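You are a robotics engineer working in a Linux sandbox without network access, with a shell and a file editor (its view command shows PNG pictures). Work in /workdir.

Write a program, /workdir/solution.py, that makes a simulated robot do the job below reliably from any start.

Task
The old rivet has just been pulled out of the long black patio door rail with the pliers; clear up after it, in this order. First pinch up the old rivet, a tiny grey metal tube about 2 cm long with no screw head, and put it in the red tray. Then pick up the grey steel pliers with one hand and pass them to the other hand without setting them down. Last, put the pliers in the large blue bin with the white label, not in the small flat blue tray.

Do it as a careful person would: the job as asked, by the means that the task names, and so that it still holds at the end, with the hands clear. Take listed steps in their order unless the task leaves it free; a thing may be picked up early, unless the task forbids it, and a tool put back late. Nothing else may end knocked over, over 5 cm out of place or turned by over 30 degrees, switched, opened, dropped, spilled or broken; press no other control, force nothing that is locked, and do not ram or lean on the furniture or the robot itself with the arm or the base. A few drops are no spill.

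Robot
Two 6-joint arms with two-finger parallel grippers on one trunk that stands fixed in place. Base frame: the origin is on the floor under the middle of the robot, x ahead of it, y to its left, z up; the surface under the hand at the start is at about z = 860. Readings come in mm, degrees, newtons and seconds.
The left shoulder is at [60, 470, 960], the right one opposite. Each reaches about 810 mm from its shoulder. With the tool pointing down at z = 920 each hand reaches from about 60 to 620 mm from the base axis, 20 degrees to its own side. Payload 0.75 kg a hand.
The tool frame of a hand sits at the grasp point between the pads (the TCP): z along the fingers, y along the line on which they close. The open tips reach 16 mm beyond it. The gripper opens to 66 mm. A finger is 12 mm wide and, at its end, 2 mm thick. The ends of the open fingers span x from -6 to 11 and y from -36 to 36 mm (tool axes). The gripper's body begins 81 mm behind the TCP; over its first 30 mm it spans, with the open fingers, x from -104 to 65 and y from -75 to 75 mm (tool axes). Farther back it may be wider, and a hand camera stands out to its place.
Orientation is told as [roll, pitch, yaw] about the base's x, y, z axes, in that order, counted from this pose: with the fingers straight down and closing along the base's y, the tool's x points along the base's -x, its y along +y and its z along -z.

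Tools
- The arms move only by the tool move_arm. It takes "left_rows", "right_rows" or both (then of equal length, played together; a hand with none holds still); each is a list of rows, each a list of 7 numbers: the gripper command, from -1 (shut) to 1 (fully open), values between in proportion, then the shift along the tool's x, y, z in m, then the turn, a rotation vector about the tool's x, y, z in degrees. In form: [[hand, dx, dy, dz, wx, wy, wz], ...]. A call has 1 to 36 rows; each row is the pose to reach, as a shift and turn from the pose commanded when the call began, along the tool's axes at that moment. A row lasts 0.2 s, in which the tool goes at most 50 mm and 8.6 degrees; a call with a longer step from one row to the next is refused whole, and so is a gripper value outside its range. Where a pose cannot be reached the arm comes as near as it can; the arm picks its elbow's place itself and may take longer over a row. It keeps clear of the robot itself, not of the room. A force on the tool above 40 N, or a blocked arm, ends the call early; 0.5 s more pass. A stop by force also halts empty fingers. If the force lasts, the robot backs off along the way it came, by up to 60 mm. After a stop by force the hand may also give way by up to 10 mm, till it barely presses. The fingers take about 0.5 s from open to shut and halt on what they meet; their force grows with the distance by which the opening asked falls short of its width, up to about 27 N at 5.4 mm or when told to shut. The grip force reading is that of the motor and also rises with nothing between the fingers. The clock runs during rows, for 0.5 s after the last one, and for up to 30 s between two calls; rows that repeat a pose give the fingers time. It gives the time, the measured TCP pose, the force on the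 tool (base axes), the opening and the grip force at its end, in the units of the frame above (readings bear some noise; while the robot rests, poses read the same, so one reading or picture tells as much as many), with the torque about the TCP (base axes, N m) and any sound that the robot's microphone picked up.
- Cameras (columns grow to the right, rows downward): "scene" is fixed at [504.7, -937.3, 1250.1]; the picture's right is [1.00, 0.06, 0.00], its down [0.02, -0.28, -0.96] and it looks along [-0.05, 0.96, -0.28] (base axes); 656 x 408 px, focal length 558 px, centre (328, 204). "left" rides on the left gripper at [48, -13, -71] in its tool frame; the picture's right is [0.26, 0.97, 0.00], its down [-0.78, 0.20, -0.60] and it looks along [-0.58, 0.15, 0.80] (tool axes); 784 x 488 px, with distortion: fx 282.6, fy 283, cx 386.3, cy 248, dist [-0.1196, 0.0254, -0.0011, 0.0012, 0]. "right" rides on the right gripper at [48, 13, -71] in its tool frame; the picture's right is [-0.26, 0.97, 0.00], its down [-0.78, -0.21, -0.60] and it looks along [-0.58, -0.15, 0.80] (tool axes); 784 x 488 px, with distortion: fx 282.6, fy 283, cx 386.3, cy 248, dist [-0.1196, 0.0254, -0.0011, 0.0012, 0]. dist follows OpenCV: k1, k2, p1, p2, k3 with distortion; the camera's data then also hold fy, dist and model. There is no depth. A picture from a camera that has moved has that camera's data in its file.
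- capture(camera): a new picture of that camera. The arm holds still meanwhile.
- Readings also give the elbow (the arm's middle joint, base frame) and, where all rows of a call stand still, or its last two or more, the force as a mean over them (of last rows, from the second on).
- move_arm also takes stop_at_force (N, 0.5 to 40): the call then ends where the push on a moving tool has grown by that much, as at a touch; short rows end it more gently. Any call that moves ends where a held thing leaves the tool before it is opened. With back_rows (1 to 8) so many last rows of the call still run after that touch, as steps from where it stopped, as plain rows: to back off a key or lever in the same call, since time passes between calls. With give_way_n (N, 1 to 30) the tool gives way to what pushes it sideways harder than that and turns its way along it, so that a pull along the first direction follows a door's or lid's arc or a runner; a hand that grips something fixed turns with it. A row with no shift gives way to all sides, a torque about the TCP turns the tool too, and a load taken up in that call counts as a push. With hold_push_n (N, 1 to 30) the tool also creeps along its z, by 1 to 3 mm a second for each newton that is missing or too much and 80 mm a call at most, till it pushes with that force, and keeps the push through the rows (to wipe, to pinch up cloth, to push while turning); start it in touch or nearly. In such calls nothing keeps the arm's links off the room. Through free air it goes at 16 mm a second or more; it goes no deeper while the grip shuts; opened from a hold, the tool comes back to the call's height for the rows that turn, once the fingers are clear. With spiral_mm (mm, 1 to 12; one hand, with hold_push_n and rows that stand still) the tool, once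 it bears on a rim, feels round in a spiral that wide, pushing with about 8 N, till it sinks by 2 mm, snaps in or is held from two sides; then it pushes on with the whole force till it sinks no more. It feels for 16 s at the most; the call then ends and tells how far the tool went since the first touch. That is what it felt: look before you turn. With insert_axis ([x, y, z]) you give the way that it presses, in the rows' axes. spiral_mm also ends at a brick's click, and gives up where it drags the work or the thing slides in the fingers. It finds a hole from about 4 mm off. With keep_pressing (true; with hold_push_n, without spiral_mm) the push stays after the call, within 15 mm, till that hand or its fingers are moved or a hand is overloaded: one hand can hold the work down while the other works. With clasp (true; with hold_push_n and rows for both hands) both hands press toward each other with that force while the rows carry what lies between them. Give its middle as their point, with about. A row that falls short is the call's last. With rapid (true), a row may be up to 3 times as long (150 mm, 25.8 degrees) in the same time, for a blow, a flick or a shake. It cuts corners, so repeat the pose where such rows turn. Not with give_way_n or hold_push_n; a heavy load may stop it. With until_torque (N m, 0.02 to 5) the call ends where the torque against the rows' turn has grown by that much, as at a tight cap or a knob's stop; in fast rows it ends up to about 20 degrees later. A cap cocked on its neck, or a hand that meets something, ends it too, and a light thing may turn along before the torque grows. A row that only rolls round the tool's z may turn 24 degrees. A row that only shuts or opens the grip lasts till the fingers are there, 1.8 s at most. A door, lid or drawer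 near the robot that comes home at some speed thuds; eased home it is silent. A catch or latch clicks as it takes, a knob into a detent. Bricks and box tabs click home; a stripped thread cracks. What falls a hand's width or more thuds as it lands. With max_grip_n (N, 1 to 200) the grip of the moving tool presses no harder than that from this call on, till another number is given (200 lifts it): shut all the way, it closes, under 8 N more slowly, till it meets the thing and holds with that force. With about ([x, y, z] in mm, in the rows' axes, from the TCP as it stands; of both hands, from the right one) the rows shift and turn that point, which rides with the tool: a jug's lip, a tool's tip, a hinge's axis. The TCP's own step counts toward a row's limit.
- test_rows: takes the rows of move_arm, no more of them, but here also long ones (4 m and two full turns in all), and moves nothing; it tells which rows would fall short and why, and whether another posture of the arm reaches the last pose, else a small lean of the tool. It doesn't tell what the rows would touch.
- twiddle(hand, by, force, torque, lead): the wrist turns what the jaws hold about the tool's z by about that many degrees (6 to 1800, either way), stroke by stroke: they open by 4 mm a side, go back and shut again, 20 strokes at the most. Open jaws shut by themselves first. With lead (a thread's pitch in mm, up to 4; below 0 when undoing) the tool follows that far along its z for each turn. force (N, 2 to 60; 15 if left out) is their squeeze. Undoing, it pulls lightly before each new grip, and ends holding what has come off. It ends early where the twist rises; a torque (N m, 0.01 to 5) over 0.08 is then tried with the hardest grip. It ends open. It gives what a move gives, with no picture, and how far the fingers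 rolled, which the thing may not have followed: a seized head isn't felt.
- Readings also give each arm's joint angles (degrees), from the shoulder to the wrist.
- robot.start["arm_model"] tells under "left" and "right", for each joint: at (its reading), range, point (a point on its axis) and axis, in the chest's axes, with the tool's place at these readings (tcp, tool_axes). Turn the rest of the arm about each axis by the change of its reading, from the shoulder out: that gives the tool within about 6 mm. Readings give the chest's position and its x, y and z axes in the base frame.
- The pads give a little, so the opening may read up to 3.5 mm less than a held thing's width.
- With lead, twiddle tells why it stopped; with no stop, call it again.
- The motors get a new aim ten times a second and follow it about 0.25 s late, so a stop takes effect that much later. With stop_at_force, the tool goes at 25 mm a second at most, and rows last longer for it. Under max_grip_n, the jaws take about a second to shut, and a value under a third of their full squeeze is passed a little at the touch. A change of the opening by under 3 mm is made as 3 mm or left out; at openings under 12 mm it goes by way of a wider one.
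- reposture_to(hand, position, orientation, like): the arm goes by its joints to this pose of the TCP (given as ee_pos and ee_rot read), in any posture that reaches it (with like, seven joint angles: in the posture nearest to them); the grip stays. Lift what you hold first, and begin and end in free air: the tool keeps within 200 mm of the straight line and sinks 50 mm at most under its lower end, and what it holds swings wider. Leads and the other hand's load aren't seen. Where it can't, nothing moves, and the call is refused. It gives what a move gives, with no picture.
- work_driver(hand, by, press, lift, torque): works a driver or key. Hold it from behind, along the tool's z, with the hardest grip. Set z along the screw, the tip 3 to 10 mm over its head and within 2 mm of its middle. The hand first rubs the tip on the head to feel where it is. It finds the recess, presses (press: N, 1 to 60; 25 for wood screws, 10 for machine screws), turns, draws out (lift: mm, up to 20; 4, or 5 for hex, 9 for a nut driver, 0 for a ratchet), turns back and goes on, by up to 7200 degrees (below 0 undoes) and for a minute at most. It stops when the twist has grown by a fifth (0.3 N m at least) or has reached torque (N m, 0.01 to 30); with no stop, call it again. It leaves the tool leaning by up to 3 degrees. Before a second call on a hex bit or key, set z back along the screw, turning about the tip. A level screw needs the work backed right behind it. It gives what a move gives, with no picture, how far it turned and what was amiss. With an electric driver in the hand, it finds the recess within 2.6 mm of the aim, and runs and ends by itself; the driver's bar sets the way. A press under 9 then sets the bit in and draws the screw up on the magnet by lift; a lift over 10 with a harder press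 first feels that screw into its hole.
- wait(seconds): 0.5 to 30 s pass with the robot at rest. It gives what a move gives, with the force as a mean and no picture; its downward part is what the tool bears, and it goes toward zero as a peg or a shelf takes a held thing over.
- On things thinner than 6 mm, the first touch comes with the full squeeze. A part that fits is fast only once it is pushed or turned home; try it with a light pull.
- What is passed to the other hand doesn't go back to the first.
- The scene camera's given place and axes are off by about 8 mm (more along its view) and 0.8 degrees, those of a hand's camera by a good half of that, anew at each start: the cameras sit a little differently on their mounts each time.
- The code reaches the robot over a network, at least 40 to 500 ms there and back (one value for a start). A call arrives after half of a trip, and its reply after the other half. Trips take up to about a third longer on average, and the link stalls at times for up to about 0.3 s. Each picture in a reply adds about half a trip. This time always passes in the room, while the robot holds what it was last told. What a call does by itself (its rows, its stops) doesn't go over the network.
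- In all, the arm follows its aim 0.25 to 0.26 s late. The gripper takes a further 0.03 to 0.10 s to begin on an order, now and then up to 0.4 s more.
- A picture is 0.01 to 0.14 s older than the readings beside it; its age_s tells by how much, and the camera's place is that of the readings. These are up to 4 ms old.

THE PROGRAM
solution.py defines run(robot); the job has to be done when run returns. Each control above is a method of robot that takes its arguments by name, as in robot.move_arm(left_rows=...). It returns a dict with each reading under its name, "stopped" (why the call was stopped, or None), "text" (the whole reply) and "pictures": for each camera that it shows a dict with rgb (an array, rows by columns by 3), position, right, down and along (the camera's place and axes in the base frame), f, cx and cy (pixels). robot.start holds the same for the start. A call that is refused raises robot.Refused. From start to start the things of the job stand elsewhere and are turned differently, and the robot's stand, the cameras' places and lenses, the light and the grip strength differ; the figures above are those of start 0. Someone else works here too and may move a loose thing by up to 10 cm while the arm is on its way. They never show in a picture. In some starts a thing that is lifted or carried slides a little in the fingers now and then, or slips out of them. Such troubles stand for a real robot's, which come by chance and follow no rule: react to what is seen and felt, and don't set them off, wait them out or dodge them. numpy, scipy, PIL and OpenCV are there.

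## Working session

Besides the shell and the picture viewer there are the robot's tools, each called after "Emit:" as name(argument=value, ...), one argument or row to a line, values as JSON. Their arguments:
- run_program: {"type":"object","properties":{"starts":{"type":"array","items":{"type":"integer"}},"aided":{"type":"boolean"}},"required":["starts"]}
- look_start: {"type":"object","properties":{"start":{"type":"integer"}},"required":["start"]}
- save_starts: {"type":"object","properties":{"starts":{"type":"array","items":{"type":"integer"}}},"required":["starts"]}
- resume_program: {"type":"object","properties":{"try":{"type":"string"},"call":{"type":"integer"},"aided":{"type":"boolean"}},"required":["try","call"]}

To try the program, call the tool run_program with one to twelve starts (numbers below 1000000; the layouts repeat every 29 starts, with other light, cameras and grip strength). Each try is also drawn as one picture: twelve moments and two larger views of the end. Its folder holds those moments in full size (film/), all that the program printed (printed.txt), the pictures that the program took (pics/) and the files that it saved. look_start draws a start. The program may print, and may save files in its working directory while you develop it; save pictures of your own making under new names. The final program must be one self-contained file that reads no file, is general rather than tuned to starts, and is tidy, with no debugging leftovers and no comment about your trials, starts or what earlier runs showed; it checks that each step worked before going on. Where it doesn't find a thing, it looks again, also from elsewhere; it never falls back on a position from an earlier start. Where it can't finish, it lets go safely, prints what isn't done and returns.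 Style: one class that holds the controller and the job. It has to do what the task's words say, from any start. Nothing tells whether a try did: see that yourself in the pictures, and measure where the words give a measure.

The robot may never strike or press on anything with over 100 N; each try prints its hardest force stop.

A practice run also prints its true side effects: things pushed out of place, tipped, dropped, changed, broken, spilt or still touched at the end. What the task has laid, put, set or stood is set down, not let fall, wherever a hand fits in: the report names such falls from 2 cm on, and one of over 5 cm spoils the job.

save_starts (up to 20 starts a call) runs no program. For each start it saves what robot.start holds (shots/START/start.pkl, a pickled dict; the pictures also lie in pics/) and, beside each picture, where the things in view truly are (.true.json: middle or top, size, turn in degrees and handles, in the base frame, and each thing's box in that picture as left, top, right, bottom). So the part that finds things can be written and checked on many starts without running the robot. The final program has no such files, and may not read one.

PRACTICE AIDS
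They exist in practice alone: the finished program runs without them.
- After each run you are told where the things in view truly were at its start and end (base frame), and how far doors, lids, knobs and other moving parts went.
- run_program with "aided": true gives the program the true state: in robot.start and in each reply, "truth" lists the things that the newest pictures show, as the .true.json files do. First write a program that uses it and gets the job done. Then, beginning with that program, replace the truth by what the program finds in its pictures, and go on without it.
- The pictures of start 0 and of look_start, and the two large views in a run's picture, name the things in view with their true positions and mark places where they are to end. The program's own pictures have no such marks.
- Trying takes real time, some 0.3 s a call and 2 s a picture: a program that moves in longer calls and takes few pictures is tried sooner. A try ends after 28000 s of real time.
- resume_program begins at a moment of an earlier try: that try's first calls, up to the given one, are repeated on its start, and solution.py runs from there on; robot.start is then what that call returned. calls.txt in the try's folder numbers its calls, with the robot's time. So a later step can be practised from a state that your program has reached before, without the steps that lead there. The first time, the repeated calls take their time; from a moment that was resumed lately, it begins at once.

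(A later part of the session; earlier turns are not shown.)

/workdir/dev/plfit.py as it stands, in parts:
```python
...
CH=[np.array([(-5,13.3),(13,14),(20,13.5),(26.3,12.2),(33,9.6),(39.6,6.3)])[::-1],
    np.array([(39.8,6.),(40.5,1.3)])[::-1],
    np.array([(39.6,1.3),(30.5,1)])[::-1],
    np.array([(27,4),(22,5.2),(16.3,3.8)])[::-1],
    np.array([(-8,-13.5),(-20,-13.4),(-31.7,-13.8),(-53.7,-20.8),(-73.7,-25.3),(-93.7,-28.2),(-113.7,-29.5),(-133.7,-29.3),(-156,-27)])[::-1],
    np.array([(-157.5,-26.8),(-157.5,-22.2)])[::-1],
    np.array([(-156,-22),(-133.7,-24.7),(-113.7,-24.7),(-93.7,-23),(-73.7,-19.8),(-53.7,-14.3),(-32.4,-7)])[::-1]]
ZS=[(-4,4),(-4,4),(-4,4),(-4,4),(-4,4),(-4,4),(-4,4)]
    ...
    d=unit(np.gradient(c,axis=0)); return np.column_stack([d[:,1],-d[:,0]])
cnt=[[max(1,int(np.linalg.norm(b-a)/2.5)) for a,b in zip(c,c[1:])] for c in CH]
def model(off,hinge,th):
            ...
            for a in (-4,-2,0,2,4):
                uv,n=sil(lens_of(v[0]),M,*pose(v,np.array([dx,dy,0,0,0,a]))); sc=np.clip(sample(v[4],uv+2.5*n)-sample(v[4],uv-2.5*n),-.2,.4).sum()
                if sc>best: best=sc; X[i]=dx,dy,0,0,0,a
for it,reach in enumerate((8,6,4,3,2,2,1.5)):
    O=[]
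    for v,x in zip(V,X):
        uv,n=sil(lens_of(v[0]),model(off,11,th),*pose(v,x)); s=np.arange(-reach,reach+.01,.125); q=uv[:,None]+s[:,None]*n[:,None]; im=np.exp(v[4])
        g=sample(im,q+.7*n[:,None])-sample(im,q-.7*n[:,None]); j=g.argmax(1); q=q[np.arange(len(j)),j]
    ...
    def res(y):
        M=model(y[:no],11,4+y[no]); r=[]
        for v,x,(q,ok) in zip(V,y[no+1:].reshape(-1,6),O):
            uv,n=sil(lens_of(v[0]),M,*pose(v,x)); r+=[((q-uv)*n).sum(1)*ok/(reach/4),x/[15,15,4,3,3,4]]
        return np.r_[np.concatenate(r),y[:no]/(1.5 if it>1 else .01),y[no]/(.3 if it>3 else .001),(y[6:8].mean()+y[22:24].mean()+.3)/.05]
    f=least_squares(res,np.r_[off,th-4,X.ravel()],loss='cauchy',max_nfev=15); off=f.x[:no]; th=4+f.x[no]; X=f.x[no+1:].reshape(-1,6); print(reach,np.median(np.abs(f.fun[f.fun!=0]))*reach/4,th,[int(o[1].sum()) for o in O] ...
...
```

View /workdir/dev/m.png

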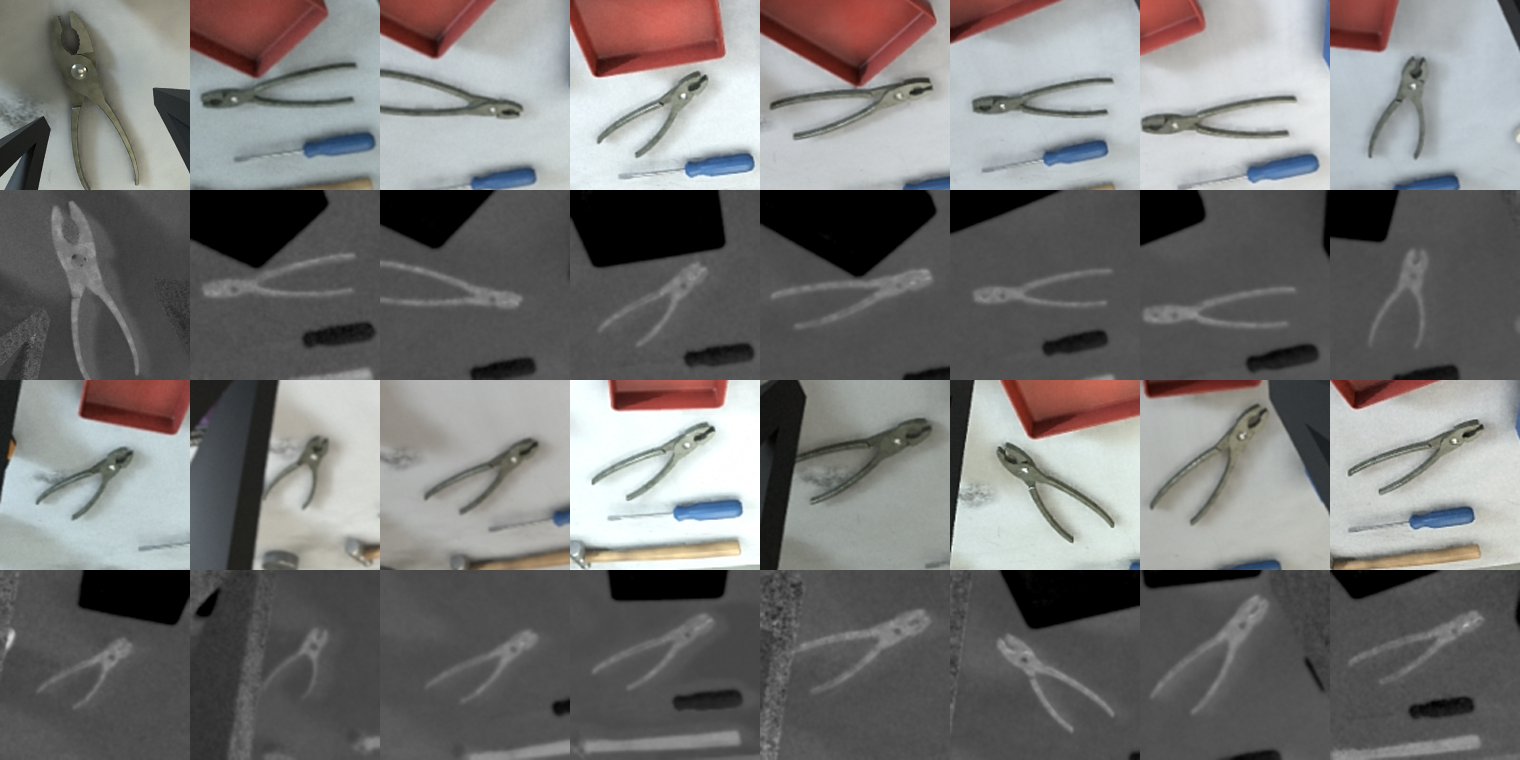

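```bash
cd /workdir/dev; cat >> vis.py <<'E'
def olive_of(rgb,blur=.8):
    L=np.log(cv2.GaussianBlur(rgb.astype(np.float32),(0,0),blur)+4)
    return L[...,1]-.35*L[...,0]-.65*L[...,2]
E
sed -i 's/np.log(cv2.GaussianBlur(p\[.rgb.\]\[...,2\].astype(np.float32),(0,0),.7)+10)/-olive_of(p["rgb"],1)*600/; s/im=np.exp(v\[4\])/im=v[4]/; s/,-.2,.4).sum()/,-20,40).sum()/; s/y\[:no\]\/(1.5 if it>1 else .01)/y[:no]\/(.7 if it>0 else .01)/' plfit.py; python3 plfit.py
```

```text
[[ 0.36  0.93]
 [ 0.33 -0.94]
 [ 0.16 -0.99]
 [-0.25 -0.97]]
8 0.8071413807051793 3.9999759614104105 [255, 194, 191, 253, 235, 215]
6 0.2994016932414757 3.9999852008259325 [254, 227, 238, 257, 253, 254]
4 0.26275420947684425 3.9999780641929976 [255, 255, 237, 257, 255, 255]
3 0.2547970341290397 3.999969691320086 [256, 254, 236, 256, 254, 254]
2 0.1788278149614007 1.5921205565988545 [252, 254, 231, 255, 252, 251]
2 0.17944827786452341 1.421945961538846 [253, 252, 233, 255, 252, 255]
1.5 0.1840959898669823 1.422699862560616 [253, 252, 227, 255, 254, 253]
[[-13.61   0.82  -4.7    2.12   2.22   1.61]
 [ -5.59   1.33  -6.37   2.78   1.53   2.31]
 [ -4.48   2.61  -3.46   3.12   1.46   2.95]
 [-11.26   5.45  -6.43   2.07   0.99   1.94]
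 [ -6.85   3.71  -5.7    2.39   1.22   2.27]
 [ -5.32   2.37  -4.8    2.63   1.59   2.72]]
[[39.4, 6.0], [33.0, 9.6], [26.3, 12.3], [20.0, 13.9], [13.0, 14.9], [-5.1, 14.8]]
[[41.0, 1.4], [40.4, 6.1]]
[[30.5, 0.2], [39.6, 0.0]]
[[16.7, 2.4], [22.0, 5.0], [26.9, 3.4]]
[[-155.7, -23.8], [-133.5, -26.3], [-113.8, -26.3], [-94.0, -25.1], [-74.2, -22.6], [-54.2, -18.9], [-31.8, -13.2], [-20.0, -13.3], [-8.0, -13.8]]
[[-157.4, -22.2], [-143.6, -26.8]]
[[-33.2, -4.8], [-54.3, -12.3], [-74.4, -16.4], [-94.2, -19.0], [-113.9, -20.5], [-133.4, -20.6], [-155.6, -18.5]]
```

View /workdir/dev/m.png

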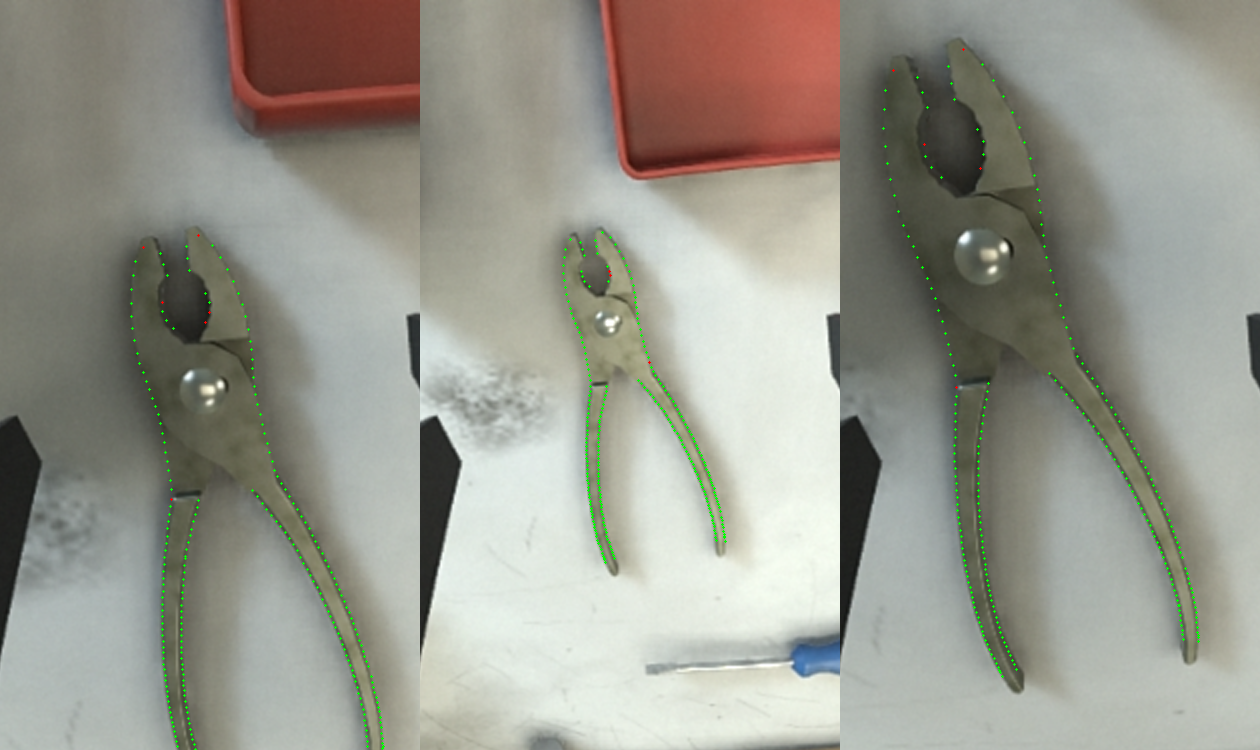

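```bash
cd /workdir/dev; python3 - <<'E'
s=open('plfit.py').read()
s=s.replace("np.array([(39.8,6.),(40.5,1.3)])[::-1]","np.array([(40.8,4.5),(40.8,1.5)])[::-1]").replace("np.array([(-157.5,-26.8),(-157.5,-22.2)])[::-1]","np.array([(-157.2,-22.3),(-157.2,-20.7)])[::-1]")
s=s.replace("(-53.7,-20.8),(-73.7,-25.3),(-93.7,-28.2),(-113.7,-29.5),(-133.7,-29.3),(-156,-27)","(-54,-19),(-74,-22.8),(-94,-25.3),(-114,-26.5),(-134,-26.3),(-153,-24)")
s=s.replace("(-156,-22),(-133.7,-24.7),(-113.7,-24.7),(-93.7,-23),(-73.7,-19.8),(-53.7,-14.3),(-32.4,-7)","(-153,-19),(-134,-21),(-114,-21),(-94,-19.5),(-74,-17),(-54,-12.5),(-33,-5.5)")
s=s.replace("cnt=[[max(1,int(np.linalg.norm(b-a)/2.5))","cnt=[[8 if np.linalg.norm(b-a)<3.1 else max(1,int(np.linalg.norm(b-a)/2.5))")
s=s.replace("(y[6:8].mean()+y[22:24].mean()+.3)/.05","y[[6,7,22,23]]/.01").replace("th=4; M","th=3.5; M").replace("y[no]/(.3 if it>3 else .001)","(y[no]+.5)/.001").replace("(8,6,4,3,2,2,1.5)","(10,10,8,6,4,3,2,2,1.5)").replace("it>0","it>1")
open('plfit.py','w').write(s)
E
python3 plfit.py | tail -15
```

```text
2 0.24254132537201012 3.4999521914227696 [276, 276, 239, 276, 271, 274]
1.5 0.23644782118526292 3.4999396486797902 [276, 276, 234, 273, 272, 270]
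[[-11.88   0.33  -0.45   0.45   3.2    1.69]
 [ -4.19   0.7   -2.85   1.46   1.66   2.27]
 [ -3.63   2.13  -1.31   2.37   1.58   2.93]
 [ -9.3    4.9   -2.22   2.09   2.12   2.08]
 [ -5.67   3.04  -1.62   1.66   1.5    2.26]
 [ -4.07   1.83  -2.57   1.76   1.81   2.71]]
[[38.9, 5.0], [32.6, 8.8], [26.1, 11.7], [20.0, 13.3], [13.0, 14.4], [-5.0, 14.3]]
[[40.8, 1.5], [40.8, 4.5]]
[[30.5, 0.3], [39.6, 0.4]]
[[16.3, 3.9], [22.0, 5.9], [27.0, 4.2]]
[[-152.8, -22.3], [-133.9, -25.1], [-114.0, -25.6], [-94.1, -24.5], [-74.1, -22.0], [-54.1, -18.4], [-31.9, -12.7], [-20.0, -12.9], [-8.0, -13.5]]
[[-157.2, -20.7], [-157.2, -22.3]]
[[-33.2, -5.0], [-54.0, -12.4], [-74.1, -16.4], [-94.0, -19.1], [-114.0, -20.4], [-133.9, -20.0], [-152.9, -18.3]]
```

View /workdir/dev/m.png

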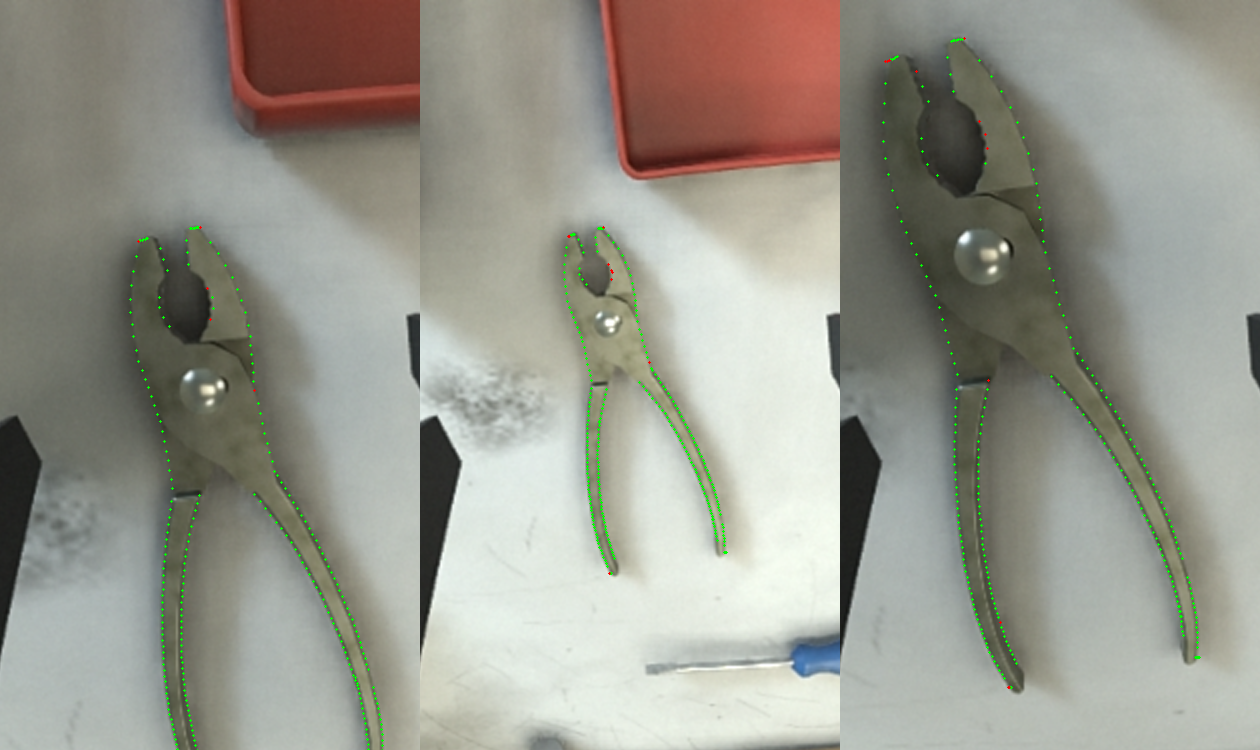

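```bash
cd /workdir; ls; ls dev runs; cat dev/vis.py dev/kin.py dev/common.py dev/build.py
```

```text
dev
pics
runs
shots
solution.py
start0
dev:
base.py
build.py
bulge.py
chroma.py
common.py
e3.py
err.py
fing.pkl
fing.py
h.png
kin.py
lag.py
m.png
mont.py
ortho.py
plfit.py
scene_0.png
scene_12.png
scene_18.png
scene_6.png
shape.py
tips.py
tri.py
vis.py

runs:
003_start0
004_start0
005_start1
005_start2
005_start3
from types import SimpleNamespace as Rec
import cv2
import numpy as np
from scipy.ndimage import map_coordinates
from scipy.optimize import least_squares
from scipy.spatial.transform import Rotation

TOOL_DOWN = np.diag([-1.0, 1.0, -1.0])
TIP = np.array([2.7, 0.0, 16.4])
# One finger in tool axes; y counts outward from half the opening.
FINGER_EDGES = [((7.7, 0.1, 16.6), (-2.15, 0.0, 16.4), 0.2, 0.8, 5),
                ((-2.15, 0.0, 16.4), (-26.44, 6.73, -50.0), 0.03, 0.9, 20),
                ((16.91, 22.33, -30.0), (7.72, 2.18, 16.0), 0.15, 0.96, 16)]
FINGER_PARTS = [
    np.array([(7.7, 0, 16.5), (-2.2, 0, 16.5), (7.7, 2.2, 16.5), (-2.2, 2.2, 16.5), (17, 22.5, -30), (-19, 22.5, -30),
              (18, 5.5, -38), (-26.6, 6.8, -52), (-26.6, 27, -52), (19, 26, -40)]),
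    np.array([(x, y, z) for x, z in ((18, -37), (23, -42.5), (26, -46.5), (27, -51), (25.5, -55), (20, -66), (-26, -66), (-26.6, -52))
              for y in (6.5, 28)])]

def turn(v): return Rotation.from_rotvec(np.asarray(v,float), degrees=True).as_matrix()
def tool_axes(rpy): return Rotation.from_euler('xyz', rpy, degrees=True).as_matrix() @ TOOL_DOWN
def unit(v):
    v=np.asarray(v,float); return v/np.maximum(np.linalg.norm(v,axis=-1,keepdims=True),1e-9)
def lens_of(pic):
    return Rec(f=np.array([pic['f'],pic.get('fy',pic['f'])]),c=np.array([pic['cx'],pic['cy']]),dist=np.array(pic.get('dist',np.zeros(5)),float),shape=pic['rgb'].shape[:2])
def cam_axes(pic):
    u,_,v=np.linalg.svd(np.column_stack([pic['right'],pic['down'],pic['along']])); return u@v
def to_pixels(lens,X):
    z=np.maximum(X[...,2],1e-3); x=np.clip(X[...,0]/z,-4,4); y=np.clip(X[...,1]/z,-4,4)
    k1,k2,p1,p2,k3=lens.dist; r=x*x+y*y; g=1+r*(k1+r*(k2+r*k3))
    return np.stack([x*g+2*p1*x*y+p2*(r+2*x*x),y*g+p1*(r+2*y*y)+2*p2*x*y],-1)*lens.f+lens.c
def sample(img,uv): return map_coordinates(img,[uv[...,1],uv[...,0]],order=1,mode='nearest')
def in_frame(lens,uv,m=3): return (uv[...,0]>m)&(uv[...,1]>m)&(uv[...,0]<lens.shape[1]-1-m)&(uv[...,1]<lens.shape[0]-1-m)
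def finger_points(P,side,width): return np.column_stack([P[:,0],side*(P[:,1]+width/2),P[:,2]])
def hull_outline(X,step=0.03):
    X=X[X[:,2]>2]
    n=(X[:,:2]/X[:,2:]).astype(np.float32); h=n[cv2.convexHull(n,returnPoints=False).ravel()]
    out=[np.linspace(a,b,2+int(min(np.linalg.norm(b-a),6)/step)) for a,b in zip(h,np.roll(h,-1,0))]
    out=np.concatenate(out); return np.column_stack([out,np.ones(len(out))])
def fill_hull(mask,lens,X):
    if (X[:,2]>2).sum()>=3: cv2.fillPoly(mask,[np.round(np.clip(to_pixels(lens,hull_outline(X)),-3000,3000)).astype(np.int32)],1)
def finger_mask(lens,R,t,width,grow=4):
    mask=np.zeros(lens.shape,np.uint8)
    for side in(-1,1):
        for P in FINGER_PARTS: fill_hull(mask,lens,(finger_points(P,side,width)-t)@R)
    return cv2.dilate(mask,cv2.getStructuringElement(cv2.MORPH_ELLIPSE,(2*grow+1,)*2))>0
def calibrate_mount(lens,grey,R,t,width):
    pts,ahead,sides=[],[],[]
    for side in(-1,1):
        for a,b,lo,hi,n in FINGER_EDGES:
            a,b=np.array(a),np.array(b); P=a+np.linspace(lo,hi,n)[:,None]*(b-a)
            pts.append(finger_points(P,side,width)); ahead.append(finger_points(P+.01*(b-a),side,width)); sides+= [side]*n
    pts,ahead,sides=np.concatenate(pts),np.concatenate(ahead),np.array(sides)
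    def outline(shift,axes):
        uv=to_pixels(lens,(pts-t-shift)@axes); d=unit(to_pixels(lens,(ahead-t-shift)@axes)-uv)
        return uv,np.stack([-d[...,1],d[...,0]],-1)*sides[:,None]
    grey=cv2.GaussianBlur(grey,(0,0),.8); root=np.sqrt(grey)
    grid=np.stack(np.meshgrid(np.arange(-13,13.1),np.arange(-13,13.1),np.arange(-16,16.1,2)),-1).reshape(-1,1,3)
    uv,n=outline(grid,R)
    score=np.clip(sample(root,uv+3*n)-sample(root,uv-3*n),-2,3).sum(1)
    x=np.r_[grid[score.argmax(),0],0,0,0]
    for reach in(7,4,2):
        uv,n=outline(x[:3],R@turn(x[3:])); s=np.arange(-reach,reach+.01,.25); q=uv[:,None]+s[:,None]*n[:,None]
        g=sample(grey,q+.7*n[:,None])-sample(grey,q-.7*n[:,None]); j=g.argmax(1)
        ok=(g.max(1)>6)&(j>0)&(j<len(s)-1)&in_frame(lens,uv,6); q=q[np.arange(len(j)),j]
        def res(x):
            uv,n=outline(x[:3],R@turn(x[3:])); return np.r_[((q-uv)*n).sum(1)*ok/.3,x/[4,4,5,.45,.45,.45]]
        fit=least_squares(res,x,loss='cauchy'); x=fit.x
    good=(ok&(np.abs(fit.fun[:len(ok)])<2)).reshape(2,-1).mean(1)
    return R@turn(x[3:]),t+x[:3],good.min(),x
def colour_masks(rgb):
    r,g,b=cv2.split(cv2.GaussianBlur(rgb.astype(np.float32),(0,0),.8))
    red=((r-g)>.21*(r+g)+2)&(np.abs(g-b)<.2*(g+b)+2)&(r>35)
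    blue=((b-r)>.24*(b+r)+2)&(b>g+6)&(g>r)&(b>35)
    return red,blue
def box_points(size,rad=8,taper=0):
    out=[]
    for z,d in((size[2],0),(0,taper)):
        for k,(sx,sy) in enumerate(((1,1),(-1,1),(-1,-1),(1,-1))):
            for a in np.radians(k*90+np.array([0,45,90])):
                out.append((sx*(size[0]/2-rad-d)+rad*np.cos(a),sy*(size[1]/2-rad-d)+rad*np.sin(a),z))
    return np.array(out)
def hull_samples(lens,X,gap=8):
    """weights on the points X (camera axes) of samples along their silhouette"""
    n=(X[:,:2]/np.maximum(X[:,2:],5)).astype(np.float32); h=cv2.convexHull(n,returnPoints=False).ravel()
    i,j,s=[],[],[]
    for a,b in zip(h,np.roll(h,-1)):
        k=int(min(np.linalg.norm(n[a]-n[b])*lens.f[0]/gap,40))
        i+=[a]*k;j+=[b]*k;s+=list((np.arange(k)+.5)/max(k,1))
    return np.array(i,int),np.array(j,int),np.array(s)[:,None]
def outline_of(lens,X,i,j,s):
    P=X[i]+s*(X[j]-X[i]); uv=to_pixels(lens,P); d=unit(to_pixels(lens,P+.01*(X[j]-X[i]))-uv)
    return uv,np.stack([d[:,1],-d[:,0]],-1)
def mask_edges(lens,soft,hidden,uv,n,reach):
    s=np.arange(-reach,reach+.01,.5); q=uv[:,None]+s[:,None]*n[:,None]; v=sample(soft,q)
    cross=(v[:,:-1]>=.5)&(v[:,1:]<.5); cost=np.where(cross,np.abs(s[:-1]+.25),1e3); k=cost.argmin(1); r=np.arange(len(k))
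    q=q[r,k]+n*(.5*(v[r,k]-.5)/np.maximum(v[r,k]-v[r,k+1],1e-6)).clip(0,.5)[:,None]
    ok=(cost[r,k]<1e3)&in_frame(lens,q)&(sample(hidden,q+2*n)<.5)
    return q,ok
def olive_of(rgb,blur=.8):
    L=np.log(cv2.GaussianBlur(rgb.astype(np.float32),(0,0),blur)+4)
    return L[...,1]-.35*L[...,0]-.65*L[...,2]
import numpy as np
from scipy.spatial.transform import Rotation
from types import SimpleNamespace as Rec
from vis import turn,unit,tool_axes
JOINTS=[0,1,3,4,5,6]
def arm_of(start,hand):
    m=start['arm_model'][hand]; C=np.array(start['chest axes'],float).T; o=np.array(start['chest position'],float)
    P=np.array(m['point'])[JOINTS]@C.T+o; at=np.array(m['at'])[JOINTS]; tcp=C@m['tcp']+o
    upper,fore=P[2]-P[1],P[4]-P[2]
    crook=at[2]-np.degrees(np.arccos(unit(upper)@unit(fore)))
    s=np.sign(m['axis'][0][2])
    return Rec(shoulder=P[1],upper=np.linalg.norm(upper),fore=np.linalg.norm(fore),hand=np.linalg.norm(tcp-P[4]),crook=crook,sign=np.array([s,1,1,s,1,s]),range=np.array(m['range'],float)[JOINTS])
def forward(arm,q):
    q=np.asarray(q,float)*arm.sign
    e=lambda seq,*a:Rotation.from_euler(seq,np.stack(a,-1),degrees=True).as_matrix()
    up=e('ZY',q[...,0],q[...,1]+arm.crook); fo=e('ZY',q[...,0],q[...,1]+q[...,2]); R=fo@e('ZYZ',q[...,3],q[...,4],q[...,5])
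    return arm.shoulder+arm.upper*up[...,2]+arm.fore*fo[...,2]+arm.hand*R[...,2],R
def inverse(arm,p,R):
    w=p-arm.hand*R[...,2]-arm.shoulder; d=np.linalg.norm(w,axis=-1); a,b=arm.upper,arm.fore
    bend=np.arccos(np.clip((d*d-a*a-b*b)/(2*a*b),-1,1))
    lean=np.arctan2(np.hypot(w[...,0],w[...,1]),w[...,2])-np.arctan2(b*np.sin(bend),a+b*np.cos(bend))
    yaw=np.arctan2(w[...,1],w[...,0])
    M=np.swapaxes(Rotation.from_euler('ZY',np.stack([yaw,lean+bend],-1)).as_matrix(),-1,-2)@R
    q=np.degrees(np.stack([yaw,lean,bend,np.arctan2(M[...,1,2],M[...,0,2]),np.arccos(np.clip(M[...,2,2],-1,1)),np.arctan2(M[...,2,1],-M[...,2,0])],-1))
    return (q+[0,-arm.crook,arm.crook,0,0,0])*arm.sign,d
import pickle, json, numpy as np
from scipy.spatial.transform import Rotation as Rot
R0=np.diag([-1.,1,-1])
def toolR(rpy): return Rot.from_euler('xyz',rpy,degrees=True).as_matrix()@R0
def load(s):
    st=pickle.load(open(f'/workdir/shots/{s}/start.pkl','rb'))
    T={}
    for c in ('scene','left','right'):
        for t in json.load(open(f'/workdir/shots/{s}/pics/000_{c}.true.json'))['things']:
            T[t['name']]=t
    return st,T
import cv2
from scipy.optimize import least_squares
np.set_printoptions(precision=2,suppress=True,linewidth=200)
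def Kd(p): return np.array([[p['f'],0,p['cx']],[0,p.get('fy',p['f']),p['cy']],[0,0,1.]]), np.array(p.get('dist',[0,0,0,0,0]),float)
def camR(p):
    M=np.column_stack([p['right'],p['down'],p['along']]); u,_,v=np.linalg.svd(M); return u@v
def proj(p,Xc):
    K,d=Kd(p); Xc=np.asarray(Xc,float).reshape(-1,3)
    return cv2.projectPoints(Xc,np.zeros(3),np.zeros(3),K,d)[0].reshape(-1,2)
def rays(p,uv):
    K,d=Kd(p); n=cv2.undistortPointsIter(np.asarray(uv,float).reshape(-1,1,2),K,d,None,None,(3,50,1e-9)).reshape(-1,2)
    return np.column_stack([n,np.ones(len(n))])
import sys,re
out=[]
for f in sys.argv[1:]:
    out+= [l for l in open('/workdir/dev/'+f) if not re.match(r'from (vis|kin|ctl|plm) import',l)]
open('/workdir/solution.py','w').writelines(out)
```

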